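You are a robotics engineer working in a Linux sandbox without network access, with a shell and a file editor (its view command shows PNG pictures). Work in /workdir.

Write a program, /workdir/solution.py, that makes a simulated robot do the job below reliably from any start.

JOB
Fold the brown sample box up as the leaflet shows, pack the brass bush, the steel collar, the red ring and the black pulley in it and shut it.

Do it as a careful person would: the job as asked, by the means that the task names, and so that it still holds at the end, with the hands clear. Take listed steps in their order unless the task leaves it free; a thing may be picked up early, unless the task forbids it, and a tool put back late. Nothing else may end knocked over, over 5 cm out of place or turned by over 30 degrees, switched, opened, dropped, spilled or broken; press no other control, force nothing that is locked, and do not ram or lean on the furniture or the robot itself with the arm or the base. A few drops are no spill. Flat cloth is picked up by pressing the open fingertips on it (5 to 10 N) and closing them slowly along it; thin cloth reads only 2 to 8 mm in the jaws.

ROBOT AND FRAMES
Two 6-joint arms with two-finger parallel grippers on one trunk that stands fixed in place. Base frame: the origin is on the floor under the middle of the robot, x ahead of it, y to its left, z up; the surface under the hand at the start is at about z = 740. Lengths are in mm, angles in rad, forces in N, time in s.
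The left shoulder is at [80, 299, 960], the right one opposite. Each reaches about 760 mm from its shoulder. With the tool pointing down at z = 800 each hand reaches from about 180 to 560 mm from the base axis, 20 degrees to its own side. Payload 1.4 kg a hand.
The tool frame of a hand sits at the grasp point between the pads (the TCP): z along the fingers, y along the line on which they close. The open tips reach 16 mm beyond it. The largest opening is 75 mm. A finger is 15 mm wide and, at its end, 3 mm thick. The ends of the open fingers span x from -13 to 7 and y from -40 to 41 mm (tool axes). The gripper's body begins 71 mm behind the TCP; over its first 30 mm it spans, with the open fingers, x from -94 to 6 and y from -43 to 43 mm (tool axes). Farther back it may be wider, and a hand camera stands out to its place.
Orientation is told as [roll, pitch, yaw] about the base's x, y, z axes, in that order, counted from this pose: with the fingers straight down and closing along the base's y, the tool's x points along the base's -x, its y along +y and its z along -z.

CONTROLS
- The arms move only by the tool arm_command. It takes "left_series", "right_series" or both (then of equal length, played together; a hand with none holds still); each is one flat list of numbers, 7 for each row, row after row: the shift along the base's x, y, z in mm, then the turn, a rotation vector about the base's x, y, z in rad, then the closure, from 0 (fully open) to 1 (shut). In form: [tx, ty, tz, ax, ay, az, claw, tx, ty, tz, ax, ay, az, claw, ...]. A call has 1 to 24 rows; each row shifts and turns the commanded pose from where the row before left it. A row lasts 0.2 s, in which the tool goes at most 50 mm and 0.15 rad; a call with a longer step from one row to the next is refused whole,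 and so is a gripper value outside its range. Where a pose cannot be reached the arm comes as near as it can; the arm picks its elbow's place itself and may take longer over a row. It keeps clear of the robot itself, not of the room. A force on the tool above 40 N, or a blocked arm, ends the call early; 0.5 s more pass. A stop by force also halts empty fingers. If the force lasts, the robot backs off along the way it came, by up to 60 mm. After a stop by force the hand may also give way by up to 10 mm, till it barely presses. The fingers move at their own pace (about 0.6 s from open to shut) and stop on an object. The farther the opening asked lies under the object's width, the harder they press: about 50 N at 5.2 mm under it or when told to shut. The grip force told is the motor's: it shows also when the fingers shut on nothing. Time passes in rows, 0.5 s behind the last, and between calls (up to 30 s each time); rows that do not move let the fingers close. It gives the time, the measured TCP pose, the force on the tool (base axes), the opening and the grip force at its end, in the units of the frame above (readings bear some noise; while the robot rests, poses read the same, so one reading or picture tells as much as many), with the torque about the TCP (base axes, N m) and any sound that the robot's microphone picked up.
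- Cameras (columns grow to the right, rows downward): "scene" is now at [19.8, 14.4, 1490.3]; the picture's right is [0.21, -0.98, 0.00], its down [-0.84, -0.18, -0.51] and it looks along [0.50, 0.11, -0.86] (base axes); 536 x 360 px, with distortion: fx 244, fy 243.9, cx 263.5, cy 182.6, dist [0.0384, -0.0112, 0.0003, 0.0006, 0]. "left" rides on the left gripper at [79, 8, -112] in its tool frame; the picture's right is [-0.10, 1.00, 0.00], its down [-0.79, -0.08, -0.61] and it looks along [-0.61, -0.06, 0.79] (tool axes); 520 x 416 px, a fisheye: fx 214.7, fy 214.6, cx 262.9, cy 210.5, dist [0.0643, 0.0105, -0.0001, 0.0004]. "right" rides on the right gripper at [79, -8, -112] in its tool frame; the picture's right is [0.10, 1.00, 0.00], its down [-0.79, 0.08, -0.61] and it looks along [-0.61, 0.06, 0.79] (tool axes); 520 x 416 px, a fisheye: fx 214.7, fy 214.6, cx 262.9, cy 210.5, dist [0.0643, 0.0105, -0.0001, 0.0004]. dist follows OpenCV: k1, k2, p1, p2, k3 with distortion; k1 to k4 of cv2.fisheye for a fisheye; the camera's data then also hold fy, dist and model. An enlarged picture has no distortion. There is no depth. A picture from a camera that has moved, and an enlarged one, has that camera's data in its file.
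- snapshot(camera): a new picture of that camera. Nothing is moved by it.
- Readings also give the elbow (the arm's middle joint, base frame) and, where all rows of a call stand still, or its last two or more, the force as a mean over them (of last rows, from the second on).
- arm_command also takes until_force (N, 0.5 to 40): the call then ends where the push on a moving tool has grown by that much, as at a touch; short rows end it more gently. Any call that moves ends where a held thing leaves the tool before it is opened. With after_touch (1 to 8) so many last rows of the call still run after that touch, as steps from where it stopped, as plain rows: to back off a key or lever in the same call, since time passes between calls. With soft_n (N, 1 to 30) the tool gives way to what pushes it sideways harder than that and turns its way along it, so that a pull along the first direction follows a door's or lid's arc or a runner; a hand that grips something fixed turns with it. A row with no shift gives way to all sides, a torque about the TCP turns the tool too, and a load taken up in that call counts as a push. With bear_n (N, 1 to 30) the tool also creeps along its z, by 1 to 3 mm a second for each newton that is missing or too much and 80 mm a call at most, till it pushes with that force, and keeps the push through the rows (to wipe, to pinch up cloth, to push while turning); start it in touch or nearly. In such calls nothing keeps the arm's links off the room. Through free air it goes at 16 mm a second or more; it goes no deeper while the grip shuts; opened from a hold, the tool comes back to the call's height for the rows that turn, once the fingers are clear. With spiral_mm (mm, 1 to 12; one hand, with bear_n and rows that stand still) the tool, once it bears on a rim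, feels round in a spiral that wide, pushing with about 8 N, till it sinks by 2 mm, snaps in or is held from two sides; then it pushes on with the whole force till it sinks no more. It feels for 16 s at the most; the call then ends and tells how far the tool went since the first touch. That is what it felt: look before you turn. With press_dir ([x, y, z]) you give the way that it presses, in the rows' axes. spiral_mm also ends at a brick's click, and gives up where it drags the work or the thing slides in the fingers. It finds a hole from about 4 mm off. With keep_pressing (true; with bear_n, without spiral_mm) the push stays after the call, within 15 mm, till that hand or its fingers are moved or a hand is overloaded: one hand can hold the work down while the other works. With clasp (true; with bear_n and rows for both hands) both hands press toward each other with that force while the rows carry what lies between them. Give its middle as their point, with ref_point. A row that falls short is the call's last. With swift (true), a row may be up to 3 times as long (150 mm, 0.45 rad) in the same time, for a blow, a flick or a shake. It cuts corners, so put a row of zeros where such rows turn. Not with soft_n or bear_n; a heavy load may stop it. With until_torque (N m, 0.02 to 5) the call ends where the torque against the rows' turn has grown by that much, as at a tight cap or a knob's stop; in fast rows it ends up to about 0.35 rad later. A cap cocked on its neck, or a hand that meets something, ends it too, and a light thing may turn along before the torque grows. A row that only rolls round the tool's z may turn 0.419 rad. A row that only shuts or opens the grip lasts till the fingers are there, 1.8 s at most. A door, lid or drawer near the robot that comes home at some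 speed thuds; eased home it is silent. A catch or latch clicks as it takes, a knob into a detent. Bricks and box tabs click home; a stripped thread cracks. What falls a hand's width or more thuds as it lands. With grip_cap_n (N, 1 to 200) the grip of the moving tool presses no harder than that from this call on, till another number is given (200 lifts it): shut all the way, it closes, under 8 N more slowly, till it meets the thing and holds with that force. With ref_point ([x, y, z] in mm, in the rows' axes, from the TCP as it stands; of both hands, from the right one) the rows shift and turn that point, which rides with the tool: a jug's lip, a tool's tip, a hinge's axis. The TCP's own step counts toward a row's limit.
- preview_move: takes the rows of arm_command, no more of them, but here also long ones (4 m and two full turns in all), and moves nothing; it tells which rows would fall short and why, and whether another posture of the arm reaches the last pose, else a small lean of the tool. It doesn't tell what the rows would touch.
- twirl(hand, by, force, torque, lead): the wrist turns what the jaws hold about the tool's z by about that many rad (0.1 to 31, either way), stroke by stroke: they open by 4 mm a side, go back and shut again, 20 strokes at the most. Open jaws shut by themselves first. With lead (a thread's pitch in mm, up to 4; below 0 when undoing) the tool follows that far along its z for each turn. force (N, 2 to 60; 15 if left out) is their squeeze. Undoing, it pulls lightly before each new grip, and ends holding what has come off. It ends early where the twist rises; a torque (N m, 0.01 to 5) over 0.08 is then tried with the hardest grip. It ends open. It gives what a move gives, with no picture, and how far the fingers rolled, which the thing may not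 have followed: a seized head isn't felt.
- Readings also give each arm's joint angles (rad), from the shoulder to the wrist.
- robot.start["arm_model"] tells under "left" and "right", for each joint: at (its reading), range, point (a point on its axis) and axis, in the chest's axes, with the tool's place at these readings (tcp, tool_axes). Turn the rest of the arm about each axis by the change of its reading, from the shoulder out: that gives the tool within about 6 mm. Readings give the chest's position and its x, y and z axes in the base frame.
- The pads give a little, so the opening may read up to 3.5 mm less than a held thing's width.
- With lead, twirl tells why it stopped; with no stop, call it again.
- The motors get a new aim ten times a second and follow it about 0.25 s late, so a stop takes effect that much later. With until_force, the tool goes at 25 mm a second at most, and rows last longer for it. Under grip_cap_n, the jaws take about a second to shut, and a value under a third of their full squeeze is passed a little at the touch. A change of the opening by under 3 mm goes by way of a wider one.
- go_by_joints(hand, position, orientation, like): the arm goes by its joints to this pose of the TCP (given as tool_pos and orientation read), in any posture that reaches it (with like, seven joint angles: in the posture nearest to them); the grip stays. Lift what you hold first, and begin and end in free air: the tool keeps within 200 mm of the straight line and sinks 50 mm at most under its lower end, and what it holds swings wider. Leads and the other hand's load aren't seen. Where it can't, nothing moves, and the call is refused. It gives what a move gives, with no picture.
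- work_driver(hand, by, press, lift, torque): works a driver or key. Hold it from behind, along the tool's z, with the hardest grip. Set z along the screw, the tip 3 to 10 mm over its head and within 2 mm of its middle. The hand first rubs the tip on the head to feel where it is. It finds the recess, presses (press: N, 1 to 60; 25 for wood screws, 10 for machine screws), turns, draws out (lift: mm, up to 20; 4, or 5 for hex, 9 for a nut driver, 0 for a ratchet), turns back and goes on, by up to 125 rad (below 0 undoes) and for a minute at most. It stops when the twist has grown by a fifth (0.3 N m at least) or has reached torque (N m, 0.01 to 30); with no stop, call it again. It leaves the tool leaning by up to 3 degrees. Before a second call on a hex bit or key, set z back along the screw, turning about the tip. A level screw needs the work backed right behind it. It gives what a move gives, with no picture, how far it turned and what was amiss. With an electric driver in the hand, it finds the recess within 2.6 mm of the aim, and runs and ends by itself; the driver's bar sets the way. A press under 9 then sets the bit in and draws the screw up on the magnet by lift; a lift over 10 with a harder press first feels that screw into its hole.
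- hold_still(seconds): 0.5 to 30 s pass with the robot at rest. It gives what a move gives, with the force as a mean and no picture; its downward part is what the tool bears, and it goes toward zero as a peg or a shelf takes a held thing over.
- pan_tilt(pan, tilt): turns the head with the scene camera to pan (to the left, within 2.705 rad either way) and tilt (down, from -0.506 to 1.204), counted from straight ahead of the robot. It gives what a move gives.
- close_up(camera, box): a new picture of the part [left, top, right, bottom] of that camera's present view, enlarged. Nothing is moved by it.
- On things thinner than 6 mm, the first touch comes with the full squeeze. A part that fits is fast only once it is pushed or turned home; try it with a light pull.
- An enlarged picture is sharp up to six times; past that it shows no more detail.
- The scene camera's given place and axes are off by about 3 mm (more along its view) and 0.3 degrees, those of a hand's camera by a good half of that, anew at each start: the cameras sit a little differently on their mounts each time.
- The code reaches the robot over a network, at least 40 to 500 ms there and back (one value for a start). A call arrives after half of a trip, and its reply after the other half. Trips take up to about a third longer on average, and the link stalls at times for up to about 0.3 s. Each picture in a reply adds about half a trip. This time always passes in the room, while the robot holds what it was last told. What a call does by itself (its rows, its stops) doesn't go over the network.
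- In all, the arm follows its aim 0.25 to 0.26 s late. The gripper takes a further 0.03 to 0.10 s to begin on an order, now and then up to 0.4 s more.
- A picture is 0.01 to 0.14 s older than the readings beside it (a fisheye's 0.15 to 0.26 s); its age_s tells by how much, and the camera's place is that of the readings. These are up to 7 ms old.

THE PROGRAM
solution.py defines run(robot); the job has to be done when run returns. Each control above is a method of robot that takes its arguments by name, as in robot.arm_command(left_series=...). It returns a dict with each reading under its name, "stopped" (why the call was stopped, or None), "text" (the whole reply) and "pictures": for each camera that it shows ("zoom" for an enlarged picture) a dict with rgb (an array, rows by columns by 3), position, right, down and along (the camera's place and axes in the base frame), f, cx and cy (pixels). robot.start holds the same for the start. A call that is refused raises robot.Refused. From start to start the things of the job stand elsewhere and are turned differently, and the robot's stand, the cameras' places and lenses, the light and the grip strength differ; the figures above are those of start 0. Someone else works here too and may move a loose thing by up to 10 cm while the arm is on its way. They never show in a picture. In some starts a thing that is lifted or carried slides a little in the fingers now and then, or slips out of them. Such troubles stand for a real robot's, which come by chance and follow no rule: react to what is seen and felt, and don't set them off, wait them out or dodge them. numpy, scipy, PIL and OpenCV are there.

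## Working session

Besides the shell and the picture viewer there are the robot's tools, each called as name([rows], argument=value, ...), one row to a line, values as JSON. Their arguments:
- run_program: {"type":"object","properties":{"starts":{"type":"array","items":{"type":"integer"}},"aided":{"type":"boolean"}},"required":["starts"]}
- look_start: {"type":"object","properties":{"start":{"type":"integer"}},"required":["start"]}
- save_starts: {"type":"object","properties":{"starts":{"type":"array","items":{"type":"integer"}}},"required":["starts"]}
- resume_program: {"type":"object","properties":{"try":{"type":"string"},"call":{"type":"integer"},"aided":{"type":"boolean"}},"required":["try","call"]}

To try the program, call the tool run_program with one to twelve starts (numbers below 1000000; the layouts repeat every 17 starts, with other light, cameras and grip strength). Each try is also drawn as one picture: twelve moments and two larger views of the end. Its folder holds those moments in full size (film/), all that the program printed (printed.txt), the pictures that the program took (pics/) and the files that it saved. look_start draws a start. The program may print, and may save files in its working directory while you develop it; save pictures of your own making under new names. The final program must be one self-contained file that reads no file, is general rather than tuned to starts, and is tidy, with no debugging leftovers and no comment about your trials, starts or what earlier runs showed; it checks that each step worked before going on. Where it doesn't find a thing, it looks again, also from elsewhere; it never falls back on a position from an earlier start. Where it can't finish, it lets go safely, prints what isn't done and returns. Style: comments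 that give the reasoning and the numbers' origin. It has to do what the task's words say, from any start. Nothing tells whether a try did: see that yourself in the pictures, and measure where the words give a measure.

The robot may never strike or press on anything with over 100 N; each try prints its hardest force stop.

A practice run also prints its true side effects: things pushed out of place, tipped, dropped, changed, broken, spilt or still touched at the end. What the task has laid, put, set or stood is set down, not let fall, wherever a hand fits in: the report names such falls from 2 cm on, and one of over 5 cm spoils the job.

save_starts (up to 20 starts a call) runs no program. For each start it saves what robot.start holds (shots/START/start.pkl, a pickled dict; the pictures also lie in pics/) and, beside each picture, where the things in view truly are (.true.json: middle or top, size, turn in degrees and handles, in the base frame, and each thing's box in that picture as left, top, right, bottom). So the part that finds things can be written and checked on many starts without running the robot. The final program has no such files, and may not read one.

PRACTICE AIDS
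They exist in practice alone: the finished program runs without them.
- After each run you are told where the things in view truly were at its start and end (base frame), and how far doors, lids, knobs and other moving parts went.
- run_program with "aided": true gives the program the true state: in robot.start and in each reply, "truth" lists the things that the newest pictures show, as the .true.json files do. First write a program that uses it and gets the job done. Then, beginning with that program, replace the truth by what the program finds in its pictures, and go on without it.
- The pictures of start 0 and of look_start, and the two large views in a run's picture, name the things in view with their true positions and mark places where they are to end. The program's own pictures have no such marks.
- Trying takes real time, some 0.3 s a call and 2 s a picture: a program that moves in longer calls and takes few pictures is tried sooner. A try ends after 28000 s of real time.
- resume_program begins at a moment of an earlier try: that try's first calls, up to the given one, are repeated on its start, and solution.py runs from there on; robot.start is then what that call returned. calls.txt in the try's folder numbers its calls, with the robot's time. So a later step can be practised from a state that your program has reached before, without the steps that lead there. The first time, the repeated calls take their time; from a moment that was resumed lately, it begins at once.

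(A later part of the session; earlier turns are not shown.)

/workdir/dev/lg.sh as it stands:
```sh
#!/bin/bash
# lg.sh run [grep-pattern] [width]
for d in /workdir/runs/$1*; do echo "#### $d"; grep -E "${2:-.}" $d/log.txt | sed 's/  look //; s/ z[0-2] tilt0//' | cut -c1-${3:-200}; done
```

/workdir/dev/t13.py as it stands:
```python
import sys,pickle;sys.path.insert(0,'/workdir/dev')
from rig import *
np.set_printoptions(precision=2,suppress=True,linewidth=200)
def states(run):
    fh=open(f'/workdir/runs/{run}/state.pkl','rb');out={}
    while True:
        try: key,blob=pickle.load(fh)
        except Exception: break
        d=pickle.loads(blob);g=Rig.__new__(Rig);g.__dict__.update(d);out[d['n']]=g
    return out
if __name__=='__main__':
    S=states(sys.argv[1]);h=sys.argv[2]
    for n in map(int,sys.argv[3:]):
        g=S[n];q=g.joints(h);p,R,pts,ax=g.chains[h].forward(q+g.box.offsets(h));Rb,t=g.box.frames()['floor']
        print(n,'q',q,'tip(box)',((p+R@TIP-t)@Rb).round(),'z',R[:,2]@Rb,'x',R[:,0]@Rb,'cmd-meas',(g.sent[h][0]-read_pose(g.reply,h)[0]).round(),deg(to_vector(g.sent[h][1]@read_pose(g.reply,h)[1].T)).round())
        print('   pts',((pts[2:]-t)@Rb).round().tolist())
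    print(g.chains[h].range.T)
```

run_program(starts=[0,11,9,1], aided=true)

```text
start 0: the program ran to its end; ended at 173 s after 96 calls; force stops 0; side effects: none; picture: runs/039_start0/film.png
truly, at the start (base frame, mm): brown sample box middle [463.0, 143.0, 741.0], turned 170.0 degrees; brass bush middle [308.0, 502.0, 750.0], turned 49.0 degrees; brown sample box inside top [463.0, 141.0, 743.0], turned 170.0 degrees; steel collar middle [524.0, -161.0, 748.0], turned 71.0 degrees; red ring middle [423.0, -233.0, 749.0], turned 56.0 degrees; black pulley middle [324.0, 431.0, 749.0], turned 2.0 degrees; brown sample box right lid wing middle [325.0, -35.0, 741.0], turned to 0.0 degrees (shut 90.0, open 0.0); brown sample box right front ear middle [367.0, 264.0, 741.0], turned to -0.0 degrees (shut 90.0, open 0.0); brown sample box right back ear middle [332.0, 64.0, 741.0], turned to 0.0 degrees (shut 90.0, open 0.0); brown sample box right side middle [349.0, 163.0, 741.0], turned to 0.0 degrees (shut 90.0, open 0.0); brown sample box lid middle [429.0, -50.0, 741.0], turned to 0.0 degrees (shut 90.0, open 0.0); brown sample box lid flap middle [413.0, -140.0, 741.0], turned to 0.0 degrees (shut 90.0, open 0.0); brown sample box wall top middle [485.0, 269.0, 741.0], turned to -0.0 degrees (shut 90.0, open 0.0); brown sample box front wall middle [480.0, 242.0, 741.0], turned to -0.0 degrees (shut 90.0, open 0.0); brown sample box inner wall middle [490.0, 296.0, 741.0], turned to 0.0 degrees (shut 90.0, open 0.0); brown sample box back wall middle [446.0, 44.0, 741.0], turned to -0.0 degrees (shut 90.0, open 0.0)
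truly, at the end (base frame, mm): brown sample box middle [417.0, 109.0, 741.0], turned 178.0 degrees; brass bush middle [308.0, 502.0, 750.0], turned 49.0 degrees; brown sample box inside top [417.0, 107.0, 743.0], turned 178.0 degrees; steel collar middle [527.0, -172.0, 748.0], turned 81.0 degrees; red ring middle [423.0, -233.0, 749.0], turned 56.0 degrees; black pulley middle [324.0, 431.0, 749.0], turned 2.0 degrees; brown sample box left side middle [513.0, 105.0, 765.0], turned to 79.6 degrees (shut 90.0, open 0.0); brown sample box left front ear middle [517.0, 208.0, 765.0], turned to -0.9 degrees (shut 90.0, open 0.0); brown sample box front wall middle [421.0, 210.0, 742.0], turned to 0.0 degrees (shut 90.0, open 0.0); brown sample box left back ear middle [509.0, 5.0, 765.0], turned to -0.9 degrees (shut 90.0, open 0.0); brown sample box wall top middle [422.0, 237.0, 742.0], turned to -0.3 degrees (shut 90.0, open 0.0); brown sample box back wall middle [413.0, 8.0, 741.0], turned to 0.0 degrees (shut 90.0, open 0.0); brown sample box inner wall middle [423.0, 264.0, 742.0], turned to 0.3 degrees (shut 90.0, open 0.0); brown sample box right side middle [320.0, 113.0, 765.0], turned to 77.1 degrees (shut 90.0, open 0.0); brown sample box right front ear middle [324.0, 215.0, 765.0], turned to -1.0 degrees (shut 90.0, open 0.0); brown sample box right back ear middle [316.0, 13.0, 765.0], turned to -1.0 degrees (shut 90.0, open 0.0)
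truly, parts that move: brown sample box right lid wing turns from 90 (shut) to 0 (open) degrees: 0 at the start, 0 to 0.2 on the way, 0.2 at the end; brown sample box right front ear turns from 90 (shut) to 0 (open) degrees: -0 at the start, -3.4 to 0.1 on the way, -1 at the end; brown sample box right back ear turns from 90 (shut) to 0 (open) degrees: 0 at the start, -3.6 to 0.1 on the way, -1 at the end; brown sample box right side turns from 90 (shut) to 0 (open) degrees: 0 at the start, 0 to 137 on the way, 77.1 at the end; brown sample box lid turns from 90 (shut) to 0 (open) degrees: 0 at the start, 0 to 0.1 on the way, 0 at the end; brown sample box lid flap turns from 90 (shut) to 0 (open) degrees: 0 at the start, 0 to 0.1 on the way, 0.1 at the end; brown sample box wall top turns from 90 (shut) to 0 (open) degrees: -0 at the start, -0.3 to -0 on the way, -0.3 at the end; brown sample box front wall turns from 90 (shut) to 0 (open) degrees: -0 at the start, -0 to 0.4 on the way, 0 at the end

start 11: the program ran to its end; ended at 351 s after 170 calls; force stops 0; side effects: sample box lid is still touched; picture: runs/039_start11/film.png
truly, at the start (base frame, mm): brown sample box middle [439.0, -64.0, 741.0], turned 21.0 degrees; brass bush middle [475.0, 361.0, 750.0], turned -2.0 degrees; brown sample box inside top [438.0, -62.0, 743.0], turned 21.0 degrees; steel collar middle [533.0, -351.0, 748.0], turned -146.0 degrees; red ring middle [325.0, -337.0, 749.0], turned 52.0 degrees; black pulley middle [552.0, 215.0, 749.0], turned -129.0 degrees; brown sample box left side middle [331.0, -105.0, 741.0], turned to 0.0 degrees (shut 90.0, open 0.0); brown sample box left front ear middle [367.0, -201.0, 741.0], turned to -0.0 degrees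 (shut 90.0, open 0.0); brown sample box left back ear middle [296.0, -11.0, 741.0], turned to 0.0 degrees (shut 90.0, open 0.0); brown sample box front wall middle [474.0, -158.0, 741.0], turned to -0.0 degrees (shut 90.0, open 0.0); brown sample box wall top middle [484.0, -184.0, 741.0], turned to -0.0 degrees (shut 90.0, open 0.0); brown sample box inner wall middle [493.0, -209.0, 741.0], turned to 0.0 degrees (shut 90.0, open 0.0); brown sample box back wall middle [404.0, 30.0, 741.0], turned to -0.0 degrees (shut 90.0, open 0.0); brown sample box left lid wing middle [270.0, 86.0, 741.0], turned to 0.0 degrees (shut 90.0, open 0.0); brown sample box lid flap middle [338.0, 205.0, 741.0], turned to 0.0 degrees (shut 90.0, open 0.0); brown sample box right side middle [547.0, -23.0, 741.0], turned to 0.0 degrees (shut 90.0, open 0.0)
truly, at the end (base frame, mm): brown sample box middle [398.0, -106.0, 742.0], turned -3.0 degrees; brass bush middle [475.0, 361.0, 750.0], turned -2.0 degrees; brown sample box inside top [398.0, -104.0, 743.0], turned -3.0 degrees; steel collar middle [533.0, -351.0, 748.0], turned -146.0 degrees; red ring middle [325.0, -337.0, 749.0], turned 52.0 degrees; black pulley middle [552.0, 215.0, 749.0], turned -129.0 degrees; brown sample box inner wall middle [391.0, -261.0, 742.0], turned to 0.2 degrees (shut 90.0, open 0.0); brown sample box lid flap middle [411.0, 181.0, 742.0], turned to 0.3 degrees (shut 90.0, open 0.0); brown sample box wall top middle [392.0, -234.0, 742.0], turned to 0.7 degrees (shut 90.0, open 0.0); brown sample box lid middle [407.0, 90.0, 741.0], turned to 0.6 degrees (shut 90.0, open 0.0); brown sample box front wall middle [394.0, -207.0, 742.0], turned to 0.2 degrees (shut 90.0, open 0.0); brown sample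 box left front ear middle [327.0, -182.0, 771.0], turned to 78.3 degrees (shut 90.0, open 0.0); brown sample box right front ear middle [462.0, -189.0, 770.0], turned to 77.1 degrees (shut 90.0, open 0.0); brown sample box left lid wing middle [302.0, 98.0, 742.0], turned to 0.4 degrees (shut 90.0, open 0.0); brown sample box right lid wing middle [512.0, 89.0, 742.0], turned to 0.2 degrees (shut 90.0, open 0.0); brown sample box back wall middle [402.0, -5.0, 742.0], turned to -0.9 degrees (shut 90.0, open 0.0)
truly, parts that move: brown sample box left side turns from 90 (shut) to 0 (open) degrees: 0 at the start, 0 to 137.1 on the way, 79 at the end; brown sample box left front ear turns from 90 (shut) to 0 (open) degrees: -0 at the start, -3.6 to 137.4 on the way, 78.3 at the end; brown sample box left back ear turns from 90 (shut) to 0 (open) degrees: 0 at the start, -3.8 to 134.6 on the way, 76.8 at the end; brown sample box front wall turns from 90 (shut) to 0 (open) degrees: -0 at the start, -0 to 0.6 on the way, 0.2 at the end; brown sample box wall top turns from 90 (shut) to 0 (open) degrees: -0 at the start, -0.2 to 0.7 on the way, 0.7 at the end; brown sample box inner wall turns from 90 (shut) to 0 (open) degrees: 0 at the start, 0 to 0.3 on the way, 0.2 at the end; brown sample box back wall turns from 90 (shut) to 0 (open) degrees: -0 at the start, -1.4 to 0.4 on the way, -0.9 at the end; brown sample box left lid wing turns from 90 (shut) to 0 (open) degrees: 0 at the start, 0 to 0.5 on the way, 0.4 at the end

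start 9: the program ran to its end; ended at 76 s after 46 calls; force stops 1, the hardest at 40 N; side effects: sample box right side is still touched; picture: runs/039_start9/film.png
truly, at the start (base frame, mm): brown sample box middle [445.0, 135.0, 741.0], turned 178.0 degrees; brass bush middle [498.0, 405.0, 750.0], turned -80.0 degrees; brown sample box inside top [445.0, 133.0, 743.0], turned 178.0 degrees; steel collar middle [605.0, -277.0, 748.0], turned -62.0 degrees; red ring middle [363.0, -305.0, 749.0], turned 108.0 degrees; black pulley middle [575.0, 349.0, 749.0], turned -104.0 degrees; brown sample box right lid wing middle [334.0, -62.0, 741.0], turned to 0.0 degrees (shut 90.0, open 0.0); brown sample box right back ear middle [327.0, 38.0, 741.0], turned to 0.0 degrees (shut 90.0, open 0.0); brown sample box lid middle [440.0, -61.0, 741.0], turned to 0.0 degrees (shut 90.0, open 0.0); brown sample box lid flap middle [437.0, -152.0, 741.0], turned to 0.0 degrees (shut 90.0, open 0.0); brown sample box back wall middle [442.0, 34.0, 741.0], turned to -0.0 degrees (shut 90.0, open 0.0); brown sample box right side middle [329.0, 138.0, 741.0], turned to 0.0 degrees (shut 90.0, open 0.0); brown sample box left lid wing middle [545.0, -67.0, 741.0], turned to 0.0 degrees (shut 90.0, open 0.0); brown sample box left back ear middle [558.0, 31.0, 741.0], turned to 0.0 degrees (shut 90.0, open 0.0); brown sample box inner wall middle [449.0, 290.0, 741.0], turned to 0.0 degrees (shut 90.0, open 0.0); brown sample box right front ear middle [332.0, 240.0, 741.0], turned to -0.0 degrees (shut 90.0, open 0.0)
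truly, at the end (base frame, mm): brown sample box middle [406.0, 106.0, 742.0], turned 179.0 degrees; brass bush middle [498.0, 405.0, 750.0], turned -80.0 degrees; brown sample box inside top [406.0, 105.0, 744.0], turned 179.0 degrees; steel collar middle [605.0, -277.0, 748.0], turned -62.0 degrees; red ring middle [363.0, -305.0, 749.0], turned 108.0 degrees; black pulley middle [575.0, 349.0, 749.0], turned -104.0 degrees; brown sample box right side middle [312.0, 108.0, 766.0], turned to 84.0 degrees (shut 90.0, open 0.0); brown sample box right front ear middle [314.0, 210.0, 766.0], turned to 0.0 degrees (shut 90.0, open 0.0); brown sample box front wall middle [408.0, 207.0, 742.0], turned to 0.2 degrees (shut 90.0, open 0.0); brown sample box right back ear middle [311.0, 8.0, 767.0], turned to 0.0 degrees (shut 90.0, open 0.0); brown sample box wall top middle [408.0, 234.0, 742.0], turned to -0.1 degrees (shut 90.0, open 0.0); brown sample box inner wall middle [409.0, 261.0, 742.0], turned to 0.2 degrees (shut 90.0, open 0.0); brown sample box back wall middle [405.0, 6.0, 742.0], turned to -0.4 degrees (shut 90.0, open 0.0); brown sample box left side middle [522.0, 104.0, 742.0], turned to 0.4 degrees (shut 90.0, open 0.0); brown sample box left front ear middle [523.0, 207.0, 742.0], turned to 0.3 degrees (shut 90.0, open 0.0); brown sample box right lid wing middle [298.0, -91.0, 742.0], turned to 0.1 degrees (shut 90.0, open 0.0)
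truly, parts that move: brown sample box right lid wing turns from 90 (shut) to 0 (open) degrees: 0 at the start, 0 to 0.2 on the way, 0.1 at the end; brown sample box right back ear turns from 90 (shut) to 0 (open) degrees: 0 at the start, 0 to 0 on the way, 0 at the end; brown sample box lid turns from 90 (shut) to 0 (open) degrees: 0 at the start, 0 to 0 on the way, 0 at the end; brown sample box lid flap turns from 90 (shut) to 0 (open) degrees: 0 at the start, 0 to 0.1 on the way, 0.1 at the end; brown sample box back wall turns from 90 (shut) to 0 (open) degrees: -0 at the start, -0.4 to 0.1 on the way, -0.4 at the end; brown sample box right side turns from 90 (shut) to 0 (open) degrees: 0 at the start, 0 to 84 on the way, 84 at the end; brown sample box left lid wing turns from 90 (shut) to 0 (open) degrees: 0 at the start, 0 to 0 on the way, 0 at the end; brown sample box left back ear turns from 90 (shut) to 0 (open) degrees: 0 at the start, 0 to 0 on the way, 0 at the end

start 1: the program ran to its end; ended at 90 s after 53 calls; force stops 0; side effects: none; picture: runs/039_start1/film.png
truly, at the start (base frame, mm): brown sample box middle [422.0, 85.0, 741.0], turned 154.0 degrees; brass bush middle [466.0, 335.0, 750.0], turned 19.0 degrees; brown sample box inside top [421.0, 84.0, 743.0], turned 154.0 degrees; steel collar middle [650.0, -270.0, 748.0], turned -135.0 degrees; red ring middle [504.0, -323.0, 749.0], turned 139.0 degrees; black pulley middle [615.0, 423.0, 749.0], turned 102.0 degrees; brown sample box lid middle [337.0, -92.0, 741.0], turned to -0.0 degrees (shut 90.0, open 0.0); brown sample box lid flap middle [298.0, -174.0, 741.0], turned to 0.0 degrees (shut 90.0, open 0.0); brown sample box right lid wing middle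 [241.0, -49.0, 741.0], turned to 0.0 degrees (shut 90.0, open 0.0); brown sample box back wall middle [378.0, -6.0, 741.0], turned to -0.0 degrees (shut 90.0, open 0.0); brown sample box left lid wing middle [431.0, -140.0, 741.0], turned to 0.0 degrees (shut 90.0, open 0.0); brown sample box right back ear middle [275.0, 45.0, 741.0], turned to 0.0 degrees (shut 90.0, open 0.0); brown sample box left back ear middle [483.0, -55.0, 741.0], turned to 0.0 degrees (shut 90.0, open 0.0); brown sample box right side middle [318.0, 135.0, 741.0], turned to 0.0 degrees (shut 90.0, open 0.0); brown sample box left side middle [526.0, 35.0, 741.0], turned to 0.0 degrees (shut 90.0, open 0.0); brown sample box front wall middle [466.0, 176.0, 741.0], turned to -0.0 degrees (shut 90.0, open 0.0)
truly, at the end (base frame, mm): brown sample box middle [380.0, 107.0, 742.0], turned 178.0 degrees; brass bush middle [466.0, 335.0, 750.0], turned 19.0 degrees; brown sample box inside top [380.0, 105.0, 743.0], turned 178.0 degrees; steel collar middle [650.0, -270.0, 748.0], turned -135.0 degrees; red ring middle [504.0, -323.0, 749.0], turned 139.0 degrees; black pulley middle [615.0, 423.0, 749.0], turned 102.0 degrees; brown sample box right side middle [284.0, 111.0, 765.0], turned to 78.6 degrees (shut 90.0, open 0.0); brown sample box right front ear middle [288.0, 213.0, 765.0], turned to -1.0 degrees (shut 90.0, open 0.0); brown sample box front wall middle [385.0, 208.0, 742.0], turned to 0.1 degrees (shut 90.0, open 0.0); brown sample box right back ear middle [280.0, 11.0, 765.0], turned to -1.0 degrees (shut 90.0, open 0.0); brown sample box wall top middle [386.0, 235.0, 742.0], turned to -0.2 degrees (shut 90.0, open 0.0); brown sample box inner wall middle [387.0, 262.0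, 742.0], turned to 0.2 degrees (shut 90.0, open 0.0); brown sample box back wall middle [376.0, 6.0, 742.0], turned to -0.1 degrees (shut 90.0, open 0.0); brown sample box left side middle [496.0, 102.0, 742.0], turned to 0.2 degrees (shut 90.0, open 0.0); brown sample box left front ear middle [500.0, 204.0, 742.0], turned to 0.3 degrees (shut 90.0, open 0.0); brown sample box lid flap middle [368.0, -180.0, 742.0], turned to 0.1 degrees (shut 90.0, open 0.0)
truly, parts that move: brown sample box lid turns from 90 (shut) to 0 (open) degrees: -0 at the start, -0 to -0 on the way, -0 at the end; brown sample box lid flap turns from 90 (shut) to 0 (open) degrees: 0 at the start, 0 to 0.1 on the way, 0.1 at the end; brown sample box right lid wing turns from 90 (shut) to 0 (open) degrees: 0 at the start, 0 to 0.5 on the way, 0.5 at the end; brown sample box back wall turns from 90 (shut) to 0 (open) degrees: -0 at the start, -0.1 to 0.1 on the way, -0.1 at the end; brown sample box left lid wing turns from 90 (shut) to 0 (open) degrees: 0 at the start, 0 to 0.3 on the way, 0.3 at the end; brown sample box right back ear turns from 90 (shut) to 0 (open) degrees: 0 at the start, -5.1 to 0 on the way, -1 at the end; brown sample box left back ear turns from 90 (shut) to 0 (open) degrees: 0 at the start, 0 to 0.2 on the way, 0.2 at the end; brown sample box right side turns from 90 (shut) to 0 (open) degrees: 0 at the start, 0 to 138 on the way, 78.6 at the end
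```

```bash
cd /workdir; dev/lg.sh 039 . 170 | grep -v '^ *File\|^    [a-z(]' | cut -c1-170
```

```text
#### /workdir/runs/039_start0
left 0.97 229 d0 #2 t7 box 457,147,171 (true 463,143,170) 
right 1.00 203 d0 #3 t7 box 456,146,171 (true 463,143,170) 
left 0.94 172 d0 #7 t14 box 394,115,177 (true 407,115,176) 
left 0.94 173 d0 #9 t16 box 395,115,177 (true 406,115,177) 
left 0.94 173 d0 #11 t18 box 394,115,177 (true 405,114,177) 
scene 0.96 239 d0 #14 t23 box 398,117,177 (true 406,114,177) 
left 0.97 155 d0 #16 t27 box 394,117,177 (true 406,114,177) 
    21 shut side+ w63.8 g8 F [-1.6 -1.7 17.5] M [ 0.8 -3.2  0.2] 
    23 held side+ w0.0 g39 F [ 2.4  0.1 15.7] M [1.9 0.2 0.4] s+=6.2
left 0.99 165 d0 #27 t48 box 386,116,178 (true 401,115,177) s+=6(6)
left 0.97 147 d0 #29 t50 box 385,116,178 (true 401,115,177) s+=7(6)
    33 shut side+ w48.6 g7 F [-1.1 -0.1 13.1] M [ 0.5 -3.  -0.4] s+=6.3
    35 held side+ w42.9 g11 F [-2.4 -0.2 10.7] M [ 0.2 -1.6 -0.6] s+=57.6
    38 shut side+ w41.4 g8 F [-1.3  0.3 15.7] M [ 0.  -3.  -0.3] s+=28.6
    40 held side+ w36.3 g7 F [-3.1  1.1 12.4] M [-1.  -0.7 -0.6] s+=83.5
left 0.98 156 d0 #44 t81 box 385,115,178 (true 401,115,177) s+=45(45)
left 0.98 170 d0 #46 t82 box 385,116,178 (true 401,115,177) s+=45(45)
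    50 pinched side+ w2.2 g50 F [-2.9  1.2 12.8] M [ 0.7  0.1 -0.3] s+=88.2
    52 over side+ w2.2 g50 F [-0.2 -0.2  5.3] M [ 1.4 -0.5 -0.1] fe+=-3.4 be+=-3.6 s+=137.0
left 0.99 176 d0 #56 t98 box 382,116,179 (true 397,114,178) s+=78(78)
== side #56 t98 box 382,116,179 (true 397,114,178) s+=78(78)
left 0.98 128 d0 #58 t102 box 382,116,179 (true 397,114,178) s+=78(78)
    62 shut side- w64.9 g10 F [ 1.9 -1.2 19.8] M [1.3 6.6 1.1] 
    64 held side- w21.3 g0 F [-2.8 -0.8 20.5] M [0.3 2.7 0.3] s-=6.8
left 0.99 156 d0 #68 t121 box 385,115,179 (true 399,114,178) s+=78(78) s-=7(7)
left 0.99 130 d0 #70 t123 box 384,116,179 (true 399,114,178) s+=78(78) s-=6(7)
    75 shut side- w45.8 g9 F [-1.2 -0.2 11.4] M [0.3 3.  0.1] s-=7.6
    77 held side- w43.8 g7 F [-0.6  0.6 13.2] M [0.  3.1 0.5] s-=57.3
    80 shut side- w42.5 g7 F [ 1.5  0.2 11. ] M [0.2 3.5 0.4] s-=25.2
    82 held side- w39.4 g8 F [-0.3  0.2 11.9] M [-0.2  1.8  0.1] s-=77.0
left 0.99 165 d0 #86 t155 box 384,115,179 (true 399,113,178) s+=78(77) s-=41(41)
left 0.99 151 d0 #88 t157 box 384,115,179 (true 399,113,178) s+=78(77) s-=41(41)
    92 pinched side- w2.2 g50 F [ 1.9 -0.9  6.5] M [0.4 1.3 0.5] s-=93.1
    94 over side- w2.2 g50 F [1.6 1.  4.8] M [ 0.4  1.2 -0.2] fe-=-7.4 s-=139.7 be-=-7.6
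   > 96 left hand out of reach, approached as far as the arm can: row 1 (row 1: the arm can't take that pose from this posture; short by 0.0 mm and 0.07 rad)
rig.Trouble: a pose was out of reach
END #96 t172 box 384,115,179 (true 417,109,178) s+=78(77) s-=41(80)
#### /workdir/runs/039_start1
left 0.99 165 d0 #2 t6 box 420,84,154 (true 422,85,154) 
right 0.98 172 d0 #3 t6 box 420,85,154 (true 422,85,154) 
left 1.00 196 d0 #7 t13 box 392,112,176 (true 395,111,176) 
left 1.00 194 d0 #9 t15 box 392,111,177 (true 395,111,177) 
left 1.00 194 d0 #11 t17 box 392,111,177 (true 395,111,177) 
scene 0.97 212 d0 #14 t22 box 392,111,176 (true 395,111,177) 
left 0.99 152 d0 #16 t27 box 392,112,176 (true 395,111,177) 
    20 shut side+ w59.4 g3 F [-2.9  0.  20.1] M [-0.3 -6.1 -0.2] 
    22 held side+ w56.4 g9 F [-1.2 -0.1 20.8] M [-0.6 -7.1 -0.4] s+=24.6
left 0.99 154 d0 #26 t40 box 391,113,176 (true 394,111,177) s+=8(8)
left 0.98 172 d0 #28 t42 box 392,113,176 (true 394,111,177) s+=8(8)
    32 shut side+ w45.1 g7 F [-0.7  0.  12.1] M [-0.2 -3.1 -0.2] s+=7.7
    34 held side+ w43.2 g8 F [-1.5  0.3 11.9] M [-0.8 -2.  -1.1] s+=58.6
    37 shut side+ w42.9 g8 F [-1.7  0.8 13.2] M [-0.2 -3.  -0.4] s+=23.4
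    39 held side+ w40.2 g9 F [-0.6  0.4 13. ] M [-0.9 -1.1 -1. ] s+=75.8
left 0.99 169 d0 #43 t73 box 389,113,177 (true 392,111,177) s+=43(41)
left 0.99 170 d0 #45 t75 box 390,114,177 (true 392,111,177) s+=42(41)
    49 pinched side+ w1.9 g57 F [-3.   0.9 14.5] M [ 2.2 -0.9  0.1] s+=87.3
    51 over side+ w1.9 g58 F [ 1.3 -0.2  6.6] M [ 0.1 -0.1  0.6] be+=-5.1 s+=138.0 fe+=-4.9
   > 53 left hand out of reach, approached as far as the arm can: row 1 (row 1: the arm can't take that pose from this posture; short by 0.0 mm and 0.052 rad)
rig.Trouble: a pose was out of reach
END #53 t90 box 390,114,177 (true 380,107,178) s+=42(79)
#### /workdir/runs/039_start11
right 0.99 229 d0 #2 t7 box 438,-63,21 (true 439,-64,21) 
left 0.99 186 d0 #3 t7 box 437,-64,21 (true 439,-64,21) 
right 0.99 184 d0 #7 t15 box 398,-108,2 (true 401,-107,2) 
right 0.99 182 d0 #9 t19 box 390,-105,2 (true 394,-107,2) 
right 0.99 182 d0 #11 t22 box 391,-107,2 (true 394,-107,2) 
scene 0.96 242 d0 #14 t28 box 392,-107,2 (true 394,-107,2) 
right 0.99 160 d0 #16 t32 box 391,-107,2 (true 394,-107,2) 
    21 shut side- w64.1 g8 F [-1.8  0.8 22.8] M [-0.1 -2.2  0.2] 
    23 held side- w61.9 g12 F [-2.  -0.8 23.5] M [ 0.3 -8.1  0.4] s-=25.4
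right 0.99 163 d0 #27 t55 box 389,-108,2 (true 392,-107,2) s-=9(9)
right 0.99 174 d0 #29 t58 box 389,-108,2 (true 392,-107,2) s-=9(9)
    33 shut side- w48.4 g8 F [-2.2 -1.  17.4] M [-0.2 -3.7  0.3] s-=9.1
    35 held side- w43.0 g9 F [-1.3 -1.1 13.1] M [ 0.7 -1.8  1. ] s-=60.6
    38 shut side- w41.2 g8 F [-2.2 -0.3 17.5] M [-0.3 -3.6  0. ] s-=28.2
    40 held side- w38.0 g9 F [-0.8 -0.8 13.4] M [ 1.1 -1.6  0.8] s-=82.0
right 0.99 166 d0 #44 t93 box 389,-107,1 (true 392,-107,2) s-=45(45)
right 0.99 171 d0 #46 t95 box 389,-107,1 (true 392,-107,2) s-=45(45)
    50 pinched side- w2.2 g52 F [-2.3 -0.7 13.8] M [-0.7 -0.6 -0.7] s-=88.7
    52 over side- w2.0 g53 F [1.2 0.1 6.4] M [-0.2 -0.6  0. ] s-=137.1 fe-=-3.6 be-=-3.8
right 0.99 177 d0 #56 t114 box 384,-106,360 (true 387,-106,0) s-=80(79)
== side #56 t114 box 384,-106,360 (true 387,-106,0) s-=80(79)
right 0.98 127 d0 #58 t118 box 385,-107,360 (true 387,-106,0) s-=79(79)
    62 shut side+ w65.3 g11 F [ 0.6  0.3 20. ] M [-0.6  4.6 -0.1] 
    64 held side+ w62.6 g12 F [-0.8  0.7 23.8] M [-0.2  8.2  0.3] s+=25.8
right 0.99 147 d0 #68 t141 box 387,-108,360 (true 389,-107,0) s+=9(9) s-=79(78)
right 0.99 133 d0 #70 t143 box 387,-109,360 (true 389,-107,0) s+=9(9) s-=79(78)
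    75 shut side+ w52.9 g7 F [ 1.1 -0.2 13.5] M [-0.6  3.2 -0.8] s+=9.0
    77 held side+ w43.4 g9 F [ 0.4  0.4 13. ] M [ 0.1  2.6 -0.3] s+=58.6
    80 shut side+ w41.6 g7 F [ 0.   0.4 14.4] M [-0.1  2.5 -0.2] s+=25.0
    82 held side+ w39.8 g8 F [-0.3  0.8 13.5] M [ 0.   1.8 -0.1] s+=76.7
right 0.99 148 d0 #86 t184 box 388,-109,360 (true 390,-106,0) s+=42(41) s-=79(78)
right 0.99 142 d0 #88 t186 box 388,-109,360 (true 390,-106,0) s+=42(41) s-=79(78)
    92 pinched side+ w2.2 g55 F [1.6 0.7 8.4] M [-0.1  1.1 -0.6] s+=93.7
    94 over side+ w2.2 g55 F [0.7 0.1 4.1] M [-1.6  1.   1.3] s+=139.9 fe+=-7.6 be+=-7.9
right 0.98 163 d0 #98 t205 box 395,-105,358 (true 400,-103,358) s+=80(80) s-=79(78)
== side #98 t205 box 395,-105,358 (true 400,-103,358) s+=80(80) s-=79(78)
left 1.00 189 d0 #100 t209 box 395,-105,358 (true 400,-103,358) s+=80(80) s-=78(78)
right 1.00 185 d0 #105 t216 box 396,-104,358 (true 400,-103,358) s+=80(80) s-=78(78)
    109 pinched front ear+ w2.2 g55 F [ 2.2 -1.   0.4] M [ 0.   0.1 -0.1] s+=91.0 fe+=10.8
    110 turned front ear+ w2.2 g55 F [-2.1 -2.6  2.6] M [ 2.  -0.9  3.7] s+=91.3 fe+=135.2
    111 held front ear+ w2.2 g55 F [-0.3 -1.5  1.3] M [ 1.7 -0.4  3.3] s+=91.1 fe+=135.4
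right 0.99 157 d0 #115 t237 box 400,-105,359 (true 405,-104,359) s+=81(80) fe+=78(77) s-=78(78)
right 1.00 117 d0 #117 t242 box 401,-104,359 (true 405,-104,359) s+=81(80) fe+=78(77) s-=78(78)
    121 pinched front ear- w2.0 g55 F [-0.6  0.5  0.6] M [0.1 0.  0.3] s-=91.0 fe-=10.7
    122 turned front ear- w2.0 g55 F [ 0.5 -0.1  0.7] M [-0.4 -0.4 -0.4] s-=91.1 fe-=137.4
    123 held front ear- w2.0 g55 F [ 0.3  0.2 -0.3] M [-0.3 -0.1 -0.6] s-=91.1 fe-=137.4
right 1.00 249 d0 #127 t262 box 399,-106,358 (true 401,-105,358) s+=81(80) fe+=78(77) s-=79(79) fe-=78(78)
right 1.00 134 d0 #129 t267 box 399,-106,358 (true 401,-105,358) s+=81(80) fe+=78(77) s-=79(79) fe-=78(78)
    133 pinched back ear+ w2.2 g55 F [1.3 0.2 0.2] M [0.  0.5 0.2] s+=90.4 be+=8.9
    134 turned back ear+ w2.2 g55 F [-3.1 -1.4 -0.9] M [-1.4  0.2 -7.8] s+=89.8 be+=129.8
    135 held back ear+ w2.2 g55 F [-0.9  0.8 -0.6] M [-1.4  0.3 -6.2] s+=89.6 be+=130.6
right 0.99 150 d0 #139 t287 box 401,-106,359 (true 406,-106,359) s+=81(80) fe+=78(77) be+=75(74) s-=79(79) fe-=78(78)
right 0.89 107 d133 #141 t292 box 402,-106,359 (true 406,-106,359) s+=81(80) fe+=78(77) be+=75(74) s-=79(79) fe-=78(78)
    145 pinched back ear- w2.0 g55 F [-1.  -0.7  0.4] M [-0.1 -0.1 -0.1] s-=90.1 be-=7.8
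    146 turned back ear- w2.0 g55 F [0.8 0.9 0.9] M [ 0.7 -0.1  0.5] s-=90.3 be-=134.6
    147 held back ear- w2.0 g55 F [1.  1.8 0.3] M [ 0.4 -0.4  0.3] s-=90.3 be-=134.6
right 1.00 212 d0 #151 t313 box 397,-107,358 (true 398,-106,357) s+=81(80) fe+=78(77) be+=75(74) s-=79(79) fe-=78(78) be-=79(77)
== ears #151 t313 box 397,-107,358 (true 398,-106,357) s+=81(80) fe+=78(77) be+=75(74) s-=79(79) fe-=78(78) be-=79(77)
right 0.98 128 d0 #153 t316 box 396,-107,358 (true 398,-106,357) s+=81(80) fe+=78(77) be+=75(74) s-=79(79) fe-=78(78) be-=79(77)
    158 shut inner w72.9 g6 F [ 0.4  0.5 21. ] M [-0.6  0.8  0.5] 
    160 held inner w0.0 g42 F [-0.8  4.1 17.4] M [-0.4  0.5 -0.1] 
right 0.97 141 d0 #164 t340 box 397,-108,357 (true 398,-106,357) to=2(1) in=15(0) s+=81(80) fe+=78(77) be+=75(74) s-=79(79) fe-=78(78) be-=79(77)
right 1.00 175 d0 #166 t344 box 396,-108,357 (true 398,-106,357) in=4(0) s+=81(80) fe+=78(77) be+=75(74) s-=79(79) fe-=78(78) be-=79(77)
    170 pinched inner w0.0 g37 F [ 0.8 -0.4  0.2] M [ 0.2 -0.1  0.4] 
Traceback (most recent call last):
rig.Trouble: the inner is not flat between the fingers
END #170 t350 box 396,-108,357 (true 398,-106,357) in=4(0) s+=81(80) fe+=78(77) be+=75(74) s-=79(79) fe-=78(78) be-=79(77)
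#### /workdir/runs/039_start9
left 0.99 206 d0 #2 t6 box 449,134,178 (true 445,135,178) 
right 1.00 208 d0 #3 t6 box 448,134,178 (true 445,135,178) 
left 1.00 182 d0 #7 t13 box 389,115,178 (true 390,115,179) 
left 1.00 182 d0 #9 t15 box 390,115,178 (true 390,115,179) 
scene 0.95 209 d0 #12 t20 box 392,114,179 (true 391,116,179) 
left 0.99 145 d0 #14 t24 box 396,114,178 (true 391,116,179) 
    18 shut side+ w59.8 g14 F [-2.   0.6 14.9] M [ 0.  -5.   0.2] 
    20 held side+ w57.5 g9 F [ 0.  -1.  19.6] M [-0.1 -7.8 -0.4] s+=25.2
left 0.99 160 d0 #24 t38 box 397,116,178 (true 391,117,179) s+=9(8)
left 0.99 154 d0 #26 t40 box 397,117,178 (true 391,117,179) s+=8(8)
    30 shut side+ w45.9 g14 F [-2.6  1.3 16.4] M [ 0.  -4.7  0.3] s+=8.3
    32 held side+ w42.8 g12 F [-2.1  0.2 12.3] M [-1.  -2.  -0.7] s+=59.2
    35 shut side+ w40.5 g12 F [-2.3  1.8 16. ] M [-0.7 -4.8 -0.4] s+=30.1
    37 held side+ w37.1 g9 F [-1.5  0.2 11.6] M [-0.4 -1.2 -0.8] s+=84.0
left 0.99 168 d0 #41 t70 box 396,118,178 (true 389,117,180) s+=46(45)
left 0.99 155 d0 #43 t72 box 396,118,178 (true 389,117,180) s+=46(45)
   > 46 stopped in row 3 (left hand): the force on the tool passed its limit at 40 N (the readings are from after the stop); the commanded pose is now the measured one
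rig.Trouble: stopped in row 3 (left hand): the force on the tool passed its limit at 40 N (the readings are from after the stop); the commanded pose is now the measured o
END #46 t76 box 396,118,178 (true 406,106,179) s+=46(84)
```

```bash
cd /workdir; python3 dev/t13.py 039_start1 left 48 49 51 52 53; python3 dev/t13.py 039_start0 left 92 94 95 96; sed -n 50,54p runs/039_start1/calls.txt | cut -c1-300; tail -5 runs/039_start1/printed.txt
```

```text
48 q [ 0.43  0.26  2.43  0.18  1.04 -1.11] tip(box) [ 83. -11.  29.] z [-0.03  0.54 -0.84] x [-0.02 -0.84 -0.54] cmd-meas [-12.  12. -19.] [3. 3. 0.]
   pts [[257.0, -136.0, 473.0], [108.0, -78.0, 278.0], [54.0, -58.0, 217.0], [89.0, -53.0, 177.0]]
49 q [ 0.43  0.26  2.43  0.18  1.04 -1.11] tip(box) [ 83. -10.  29.] z [-0.03  0.54 -0.84] x [-0.02 -0.84 -0.54] cmd-meas [-12.  12. -19.] [3. 3. 0.]
   pts [[257.0, -136.0, 473.0], [108.0, -78.0, 278.0], [54.0, -58.0, 217.0], [89.0, -52.0, 177.0]]
51 q [ 0.29  1.1   1.33  1.43  0.82 -1.33] tip(box) [ 71. -12.  21.] z [ 0.63  0.54 -0.56] x [ 0.41 -0.84 -0.35] cmd-meas [ -1.   9. -23.] [ 2. -1. -3.]
   pts [[91.0, -109.0, 339.0], [-110.0, -62.0, 193.0], [-91.0, -67.0, 112.0], [-40.0, -55.0, 119.0]]
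52 q [ 0.42  0.26  2.42  0.25  1.02 -1.09] tip(box) [ 99. -13.  30.] z [ 0.03  0.54 -0.84] x [ 0.03 -0.84 -0.53] cmd-meas [  2.   9. -11.] [ 3. -1. -1.]
   pts [[257.0, -136.0, 473.0], [106.0, -78.0, 280.0], [56.0, -59.0, 215.0], [94.0, -54.0, 177.0]]
53 q [ 0.42  0.26  2.42  0.26  1.01 -1.09] tip(box) [101. -12.  31.] z [ 0.03  0.54 -0.84] x [ 0.04 -0.84 -0.54] cmd-meas [  3.   9. -12.] [ 3. -2. -1.]
   pts [[257.0, -137.0, 474.0], [106.0, -79.0, 280.0], [56.0, -60.0, 215.0], [94.0, -55.0, 178.0]]
[[-2.58 -1.54  0.03 -1.54  0.03 -2.06]
 [ 3.02  2.06  3.05  1.54  3.11  2.06]]
92 q [ 0.47  0.92  1.27  0.81  1.59 -1.11] tip(box) [-106.  -22.   24.] z [-0.05  0.01 -1.  ] x [-0.   -1.   -0.01] cmd-meas [-16.   5. -25.] [1. 4. 0.]
   pts [[118.0, -81.0, 376.0], [-93.0, 19.0, 280.0], [-132.0, 37.0, 208.0], [-99.0, 21.0, 171.0]]
94 q [ 0.67  0.69  2.29 -0.7   2.04 -1.1 ] tip(box) [-83. -21.  16.] z [-0.77  0.01 -0.64] x [-0.   -1.   -0.01] cmd-meas [-15.   8. -24.] [ 2.  5. -0.]
   pts [[175.0, -67.0, 421.0], [98.0, -9.0, 187.0], [33.0, 38.0, 162.0], [29.0, 21.0, 111.0]]
95 q [ 0.47  0.9   1.3   0.79  1.59 -1.11] tip(box) [-104.  -22.   25.] z [-0.06  0.01 -1.  ] x [-0.   -1.   -0.01] cmd-meas [-10.   4. -15.] [1. 4. 0.]
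   pts [[120.0, -81.0, 380.0], [-89.0, 19.0, 281.0], [-129.0, 37.0, 210.0], [-95.0, 21.0, 172.0]]
96 q [ 0.47  0.9   1.29  0.79  1.6  -1.11] tip(box) [-107.  -22.   26.] z [-0.07  0.   -1.  ] x [-0. -1. -0.] cmd-meas [-13.   5. -16.] [0. 5. 0.]
   pts [[120.0, -81.0, 380.0], [-90.0, 19.0, 282.0], [-130.0, 38.0, 211.0], [-96.0, 21.0, 173.0]]
[[-2.58 -1.54  0.03 -1.54  0.03 -2.06]
 [ 3.02  2.06  3.05  1.54  3.11  2.06]]
50 82.7 s arm_command
51 86.3 s hold_still
52 88.6 s arm_command
53 90.1 s arm_command
```

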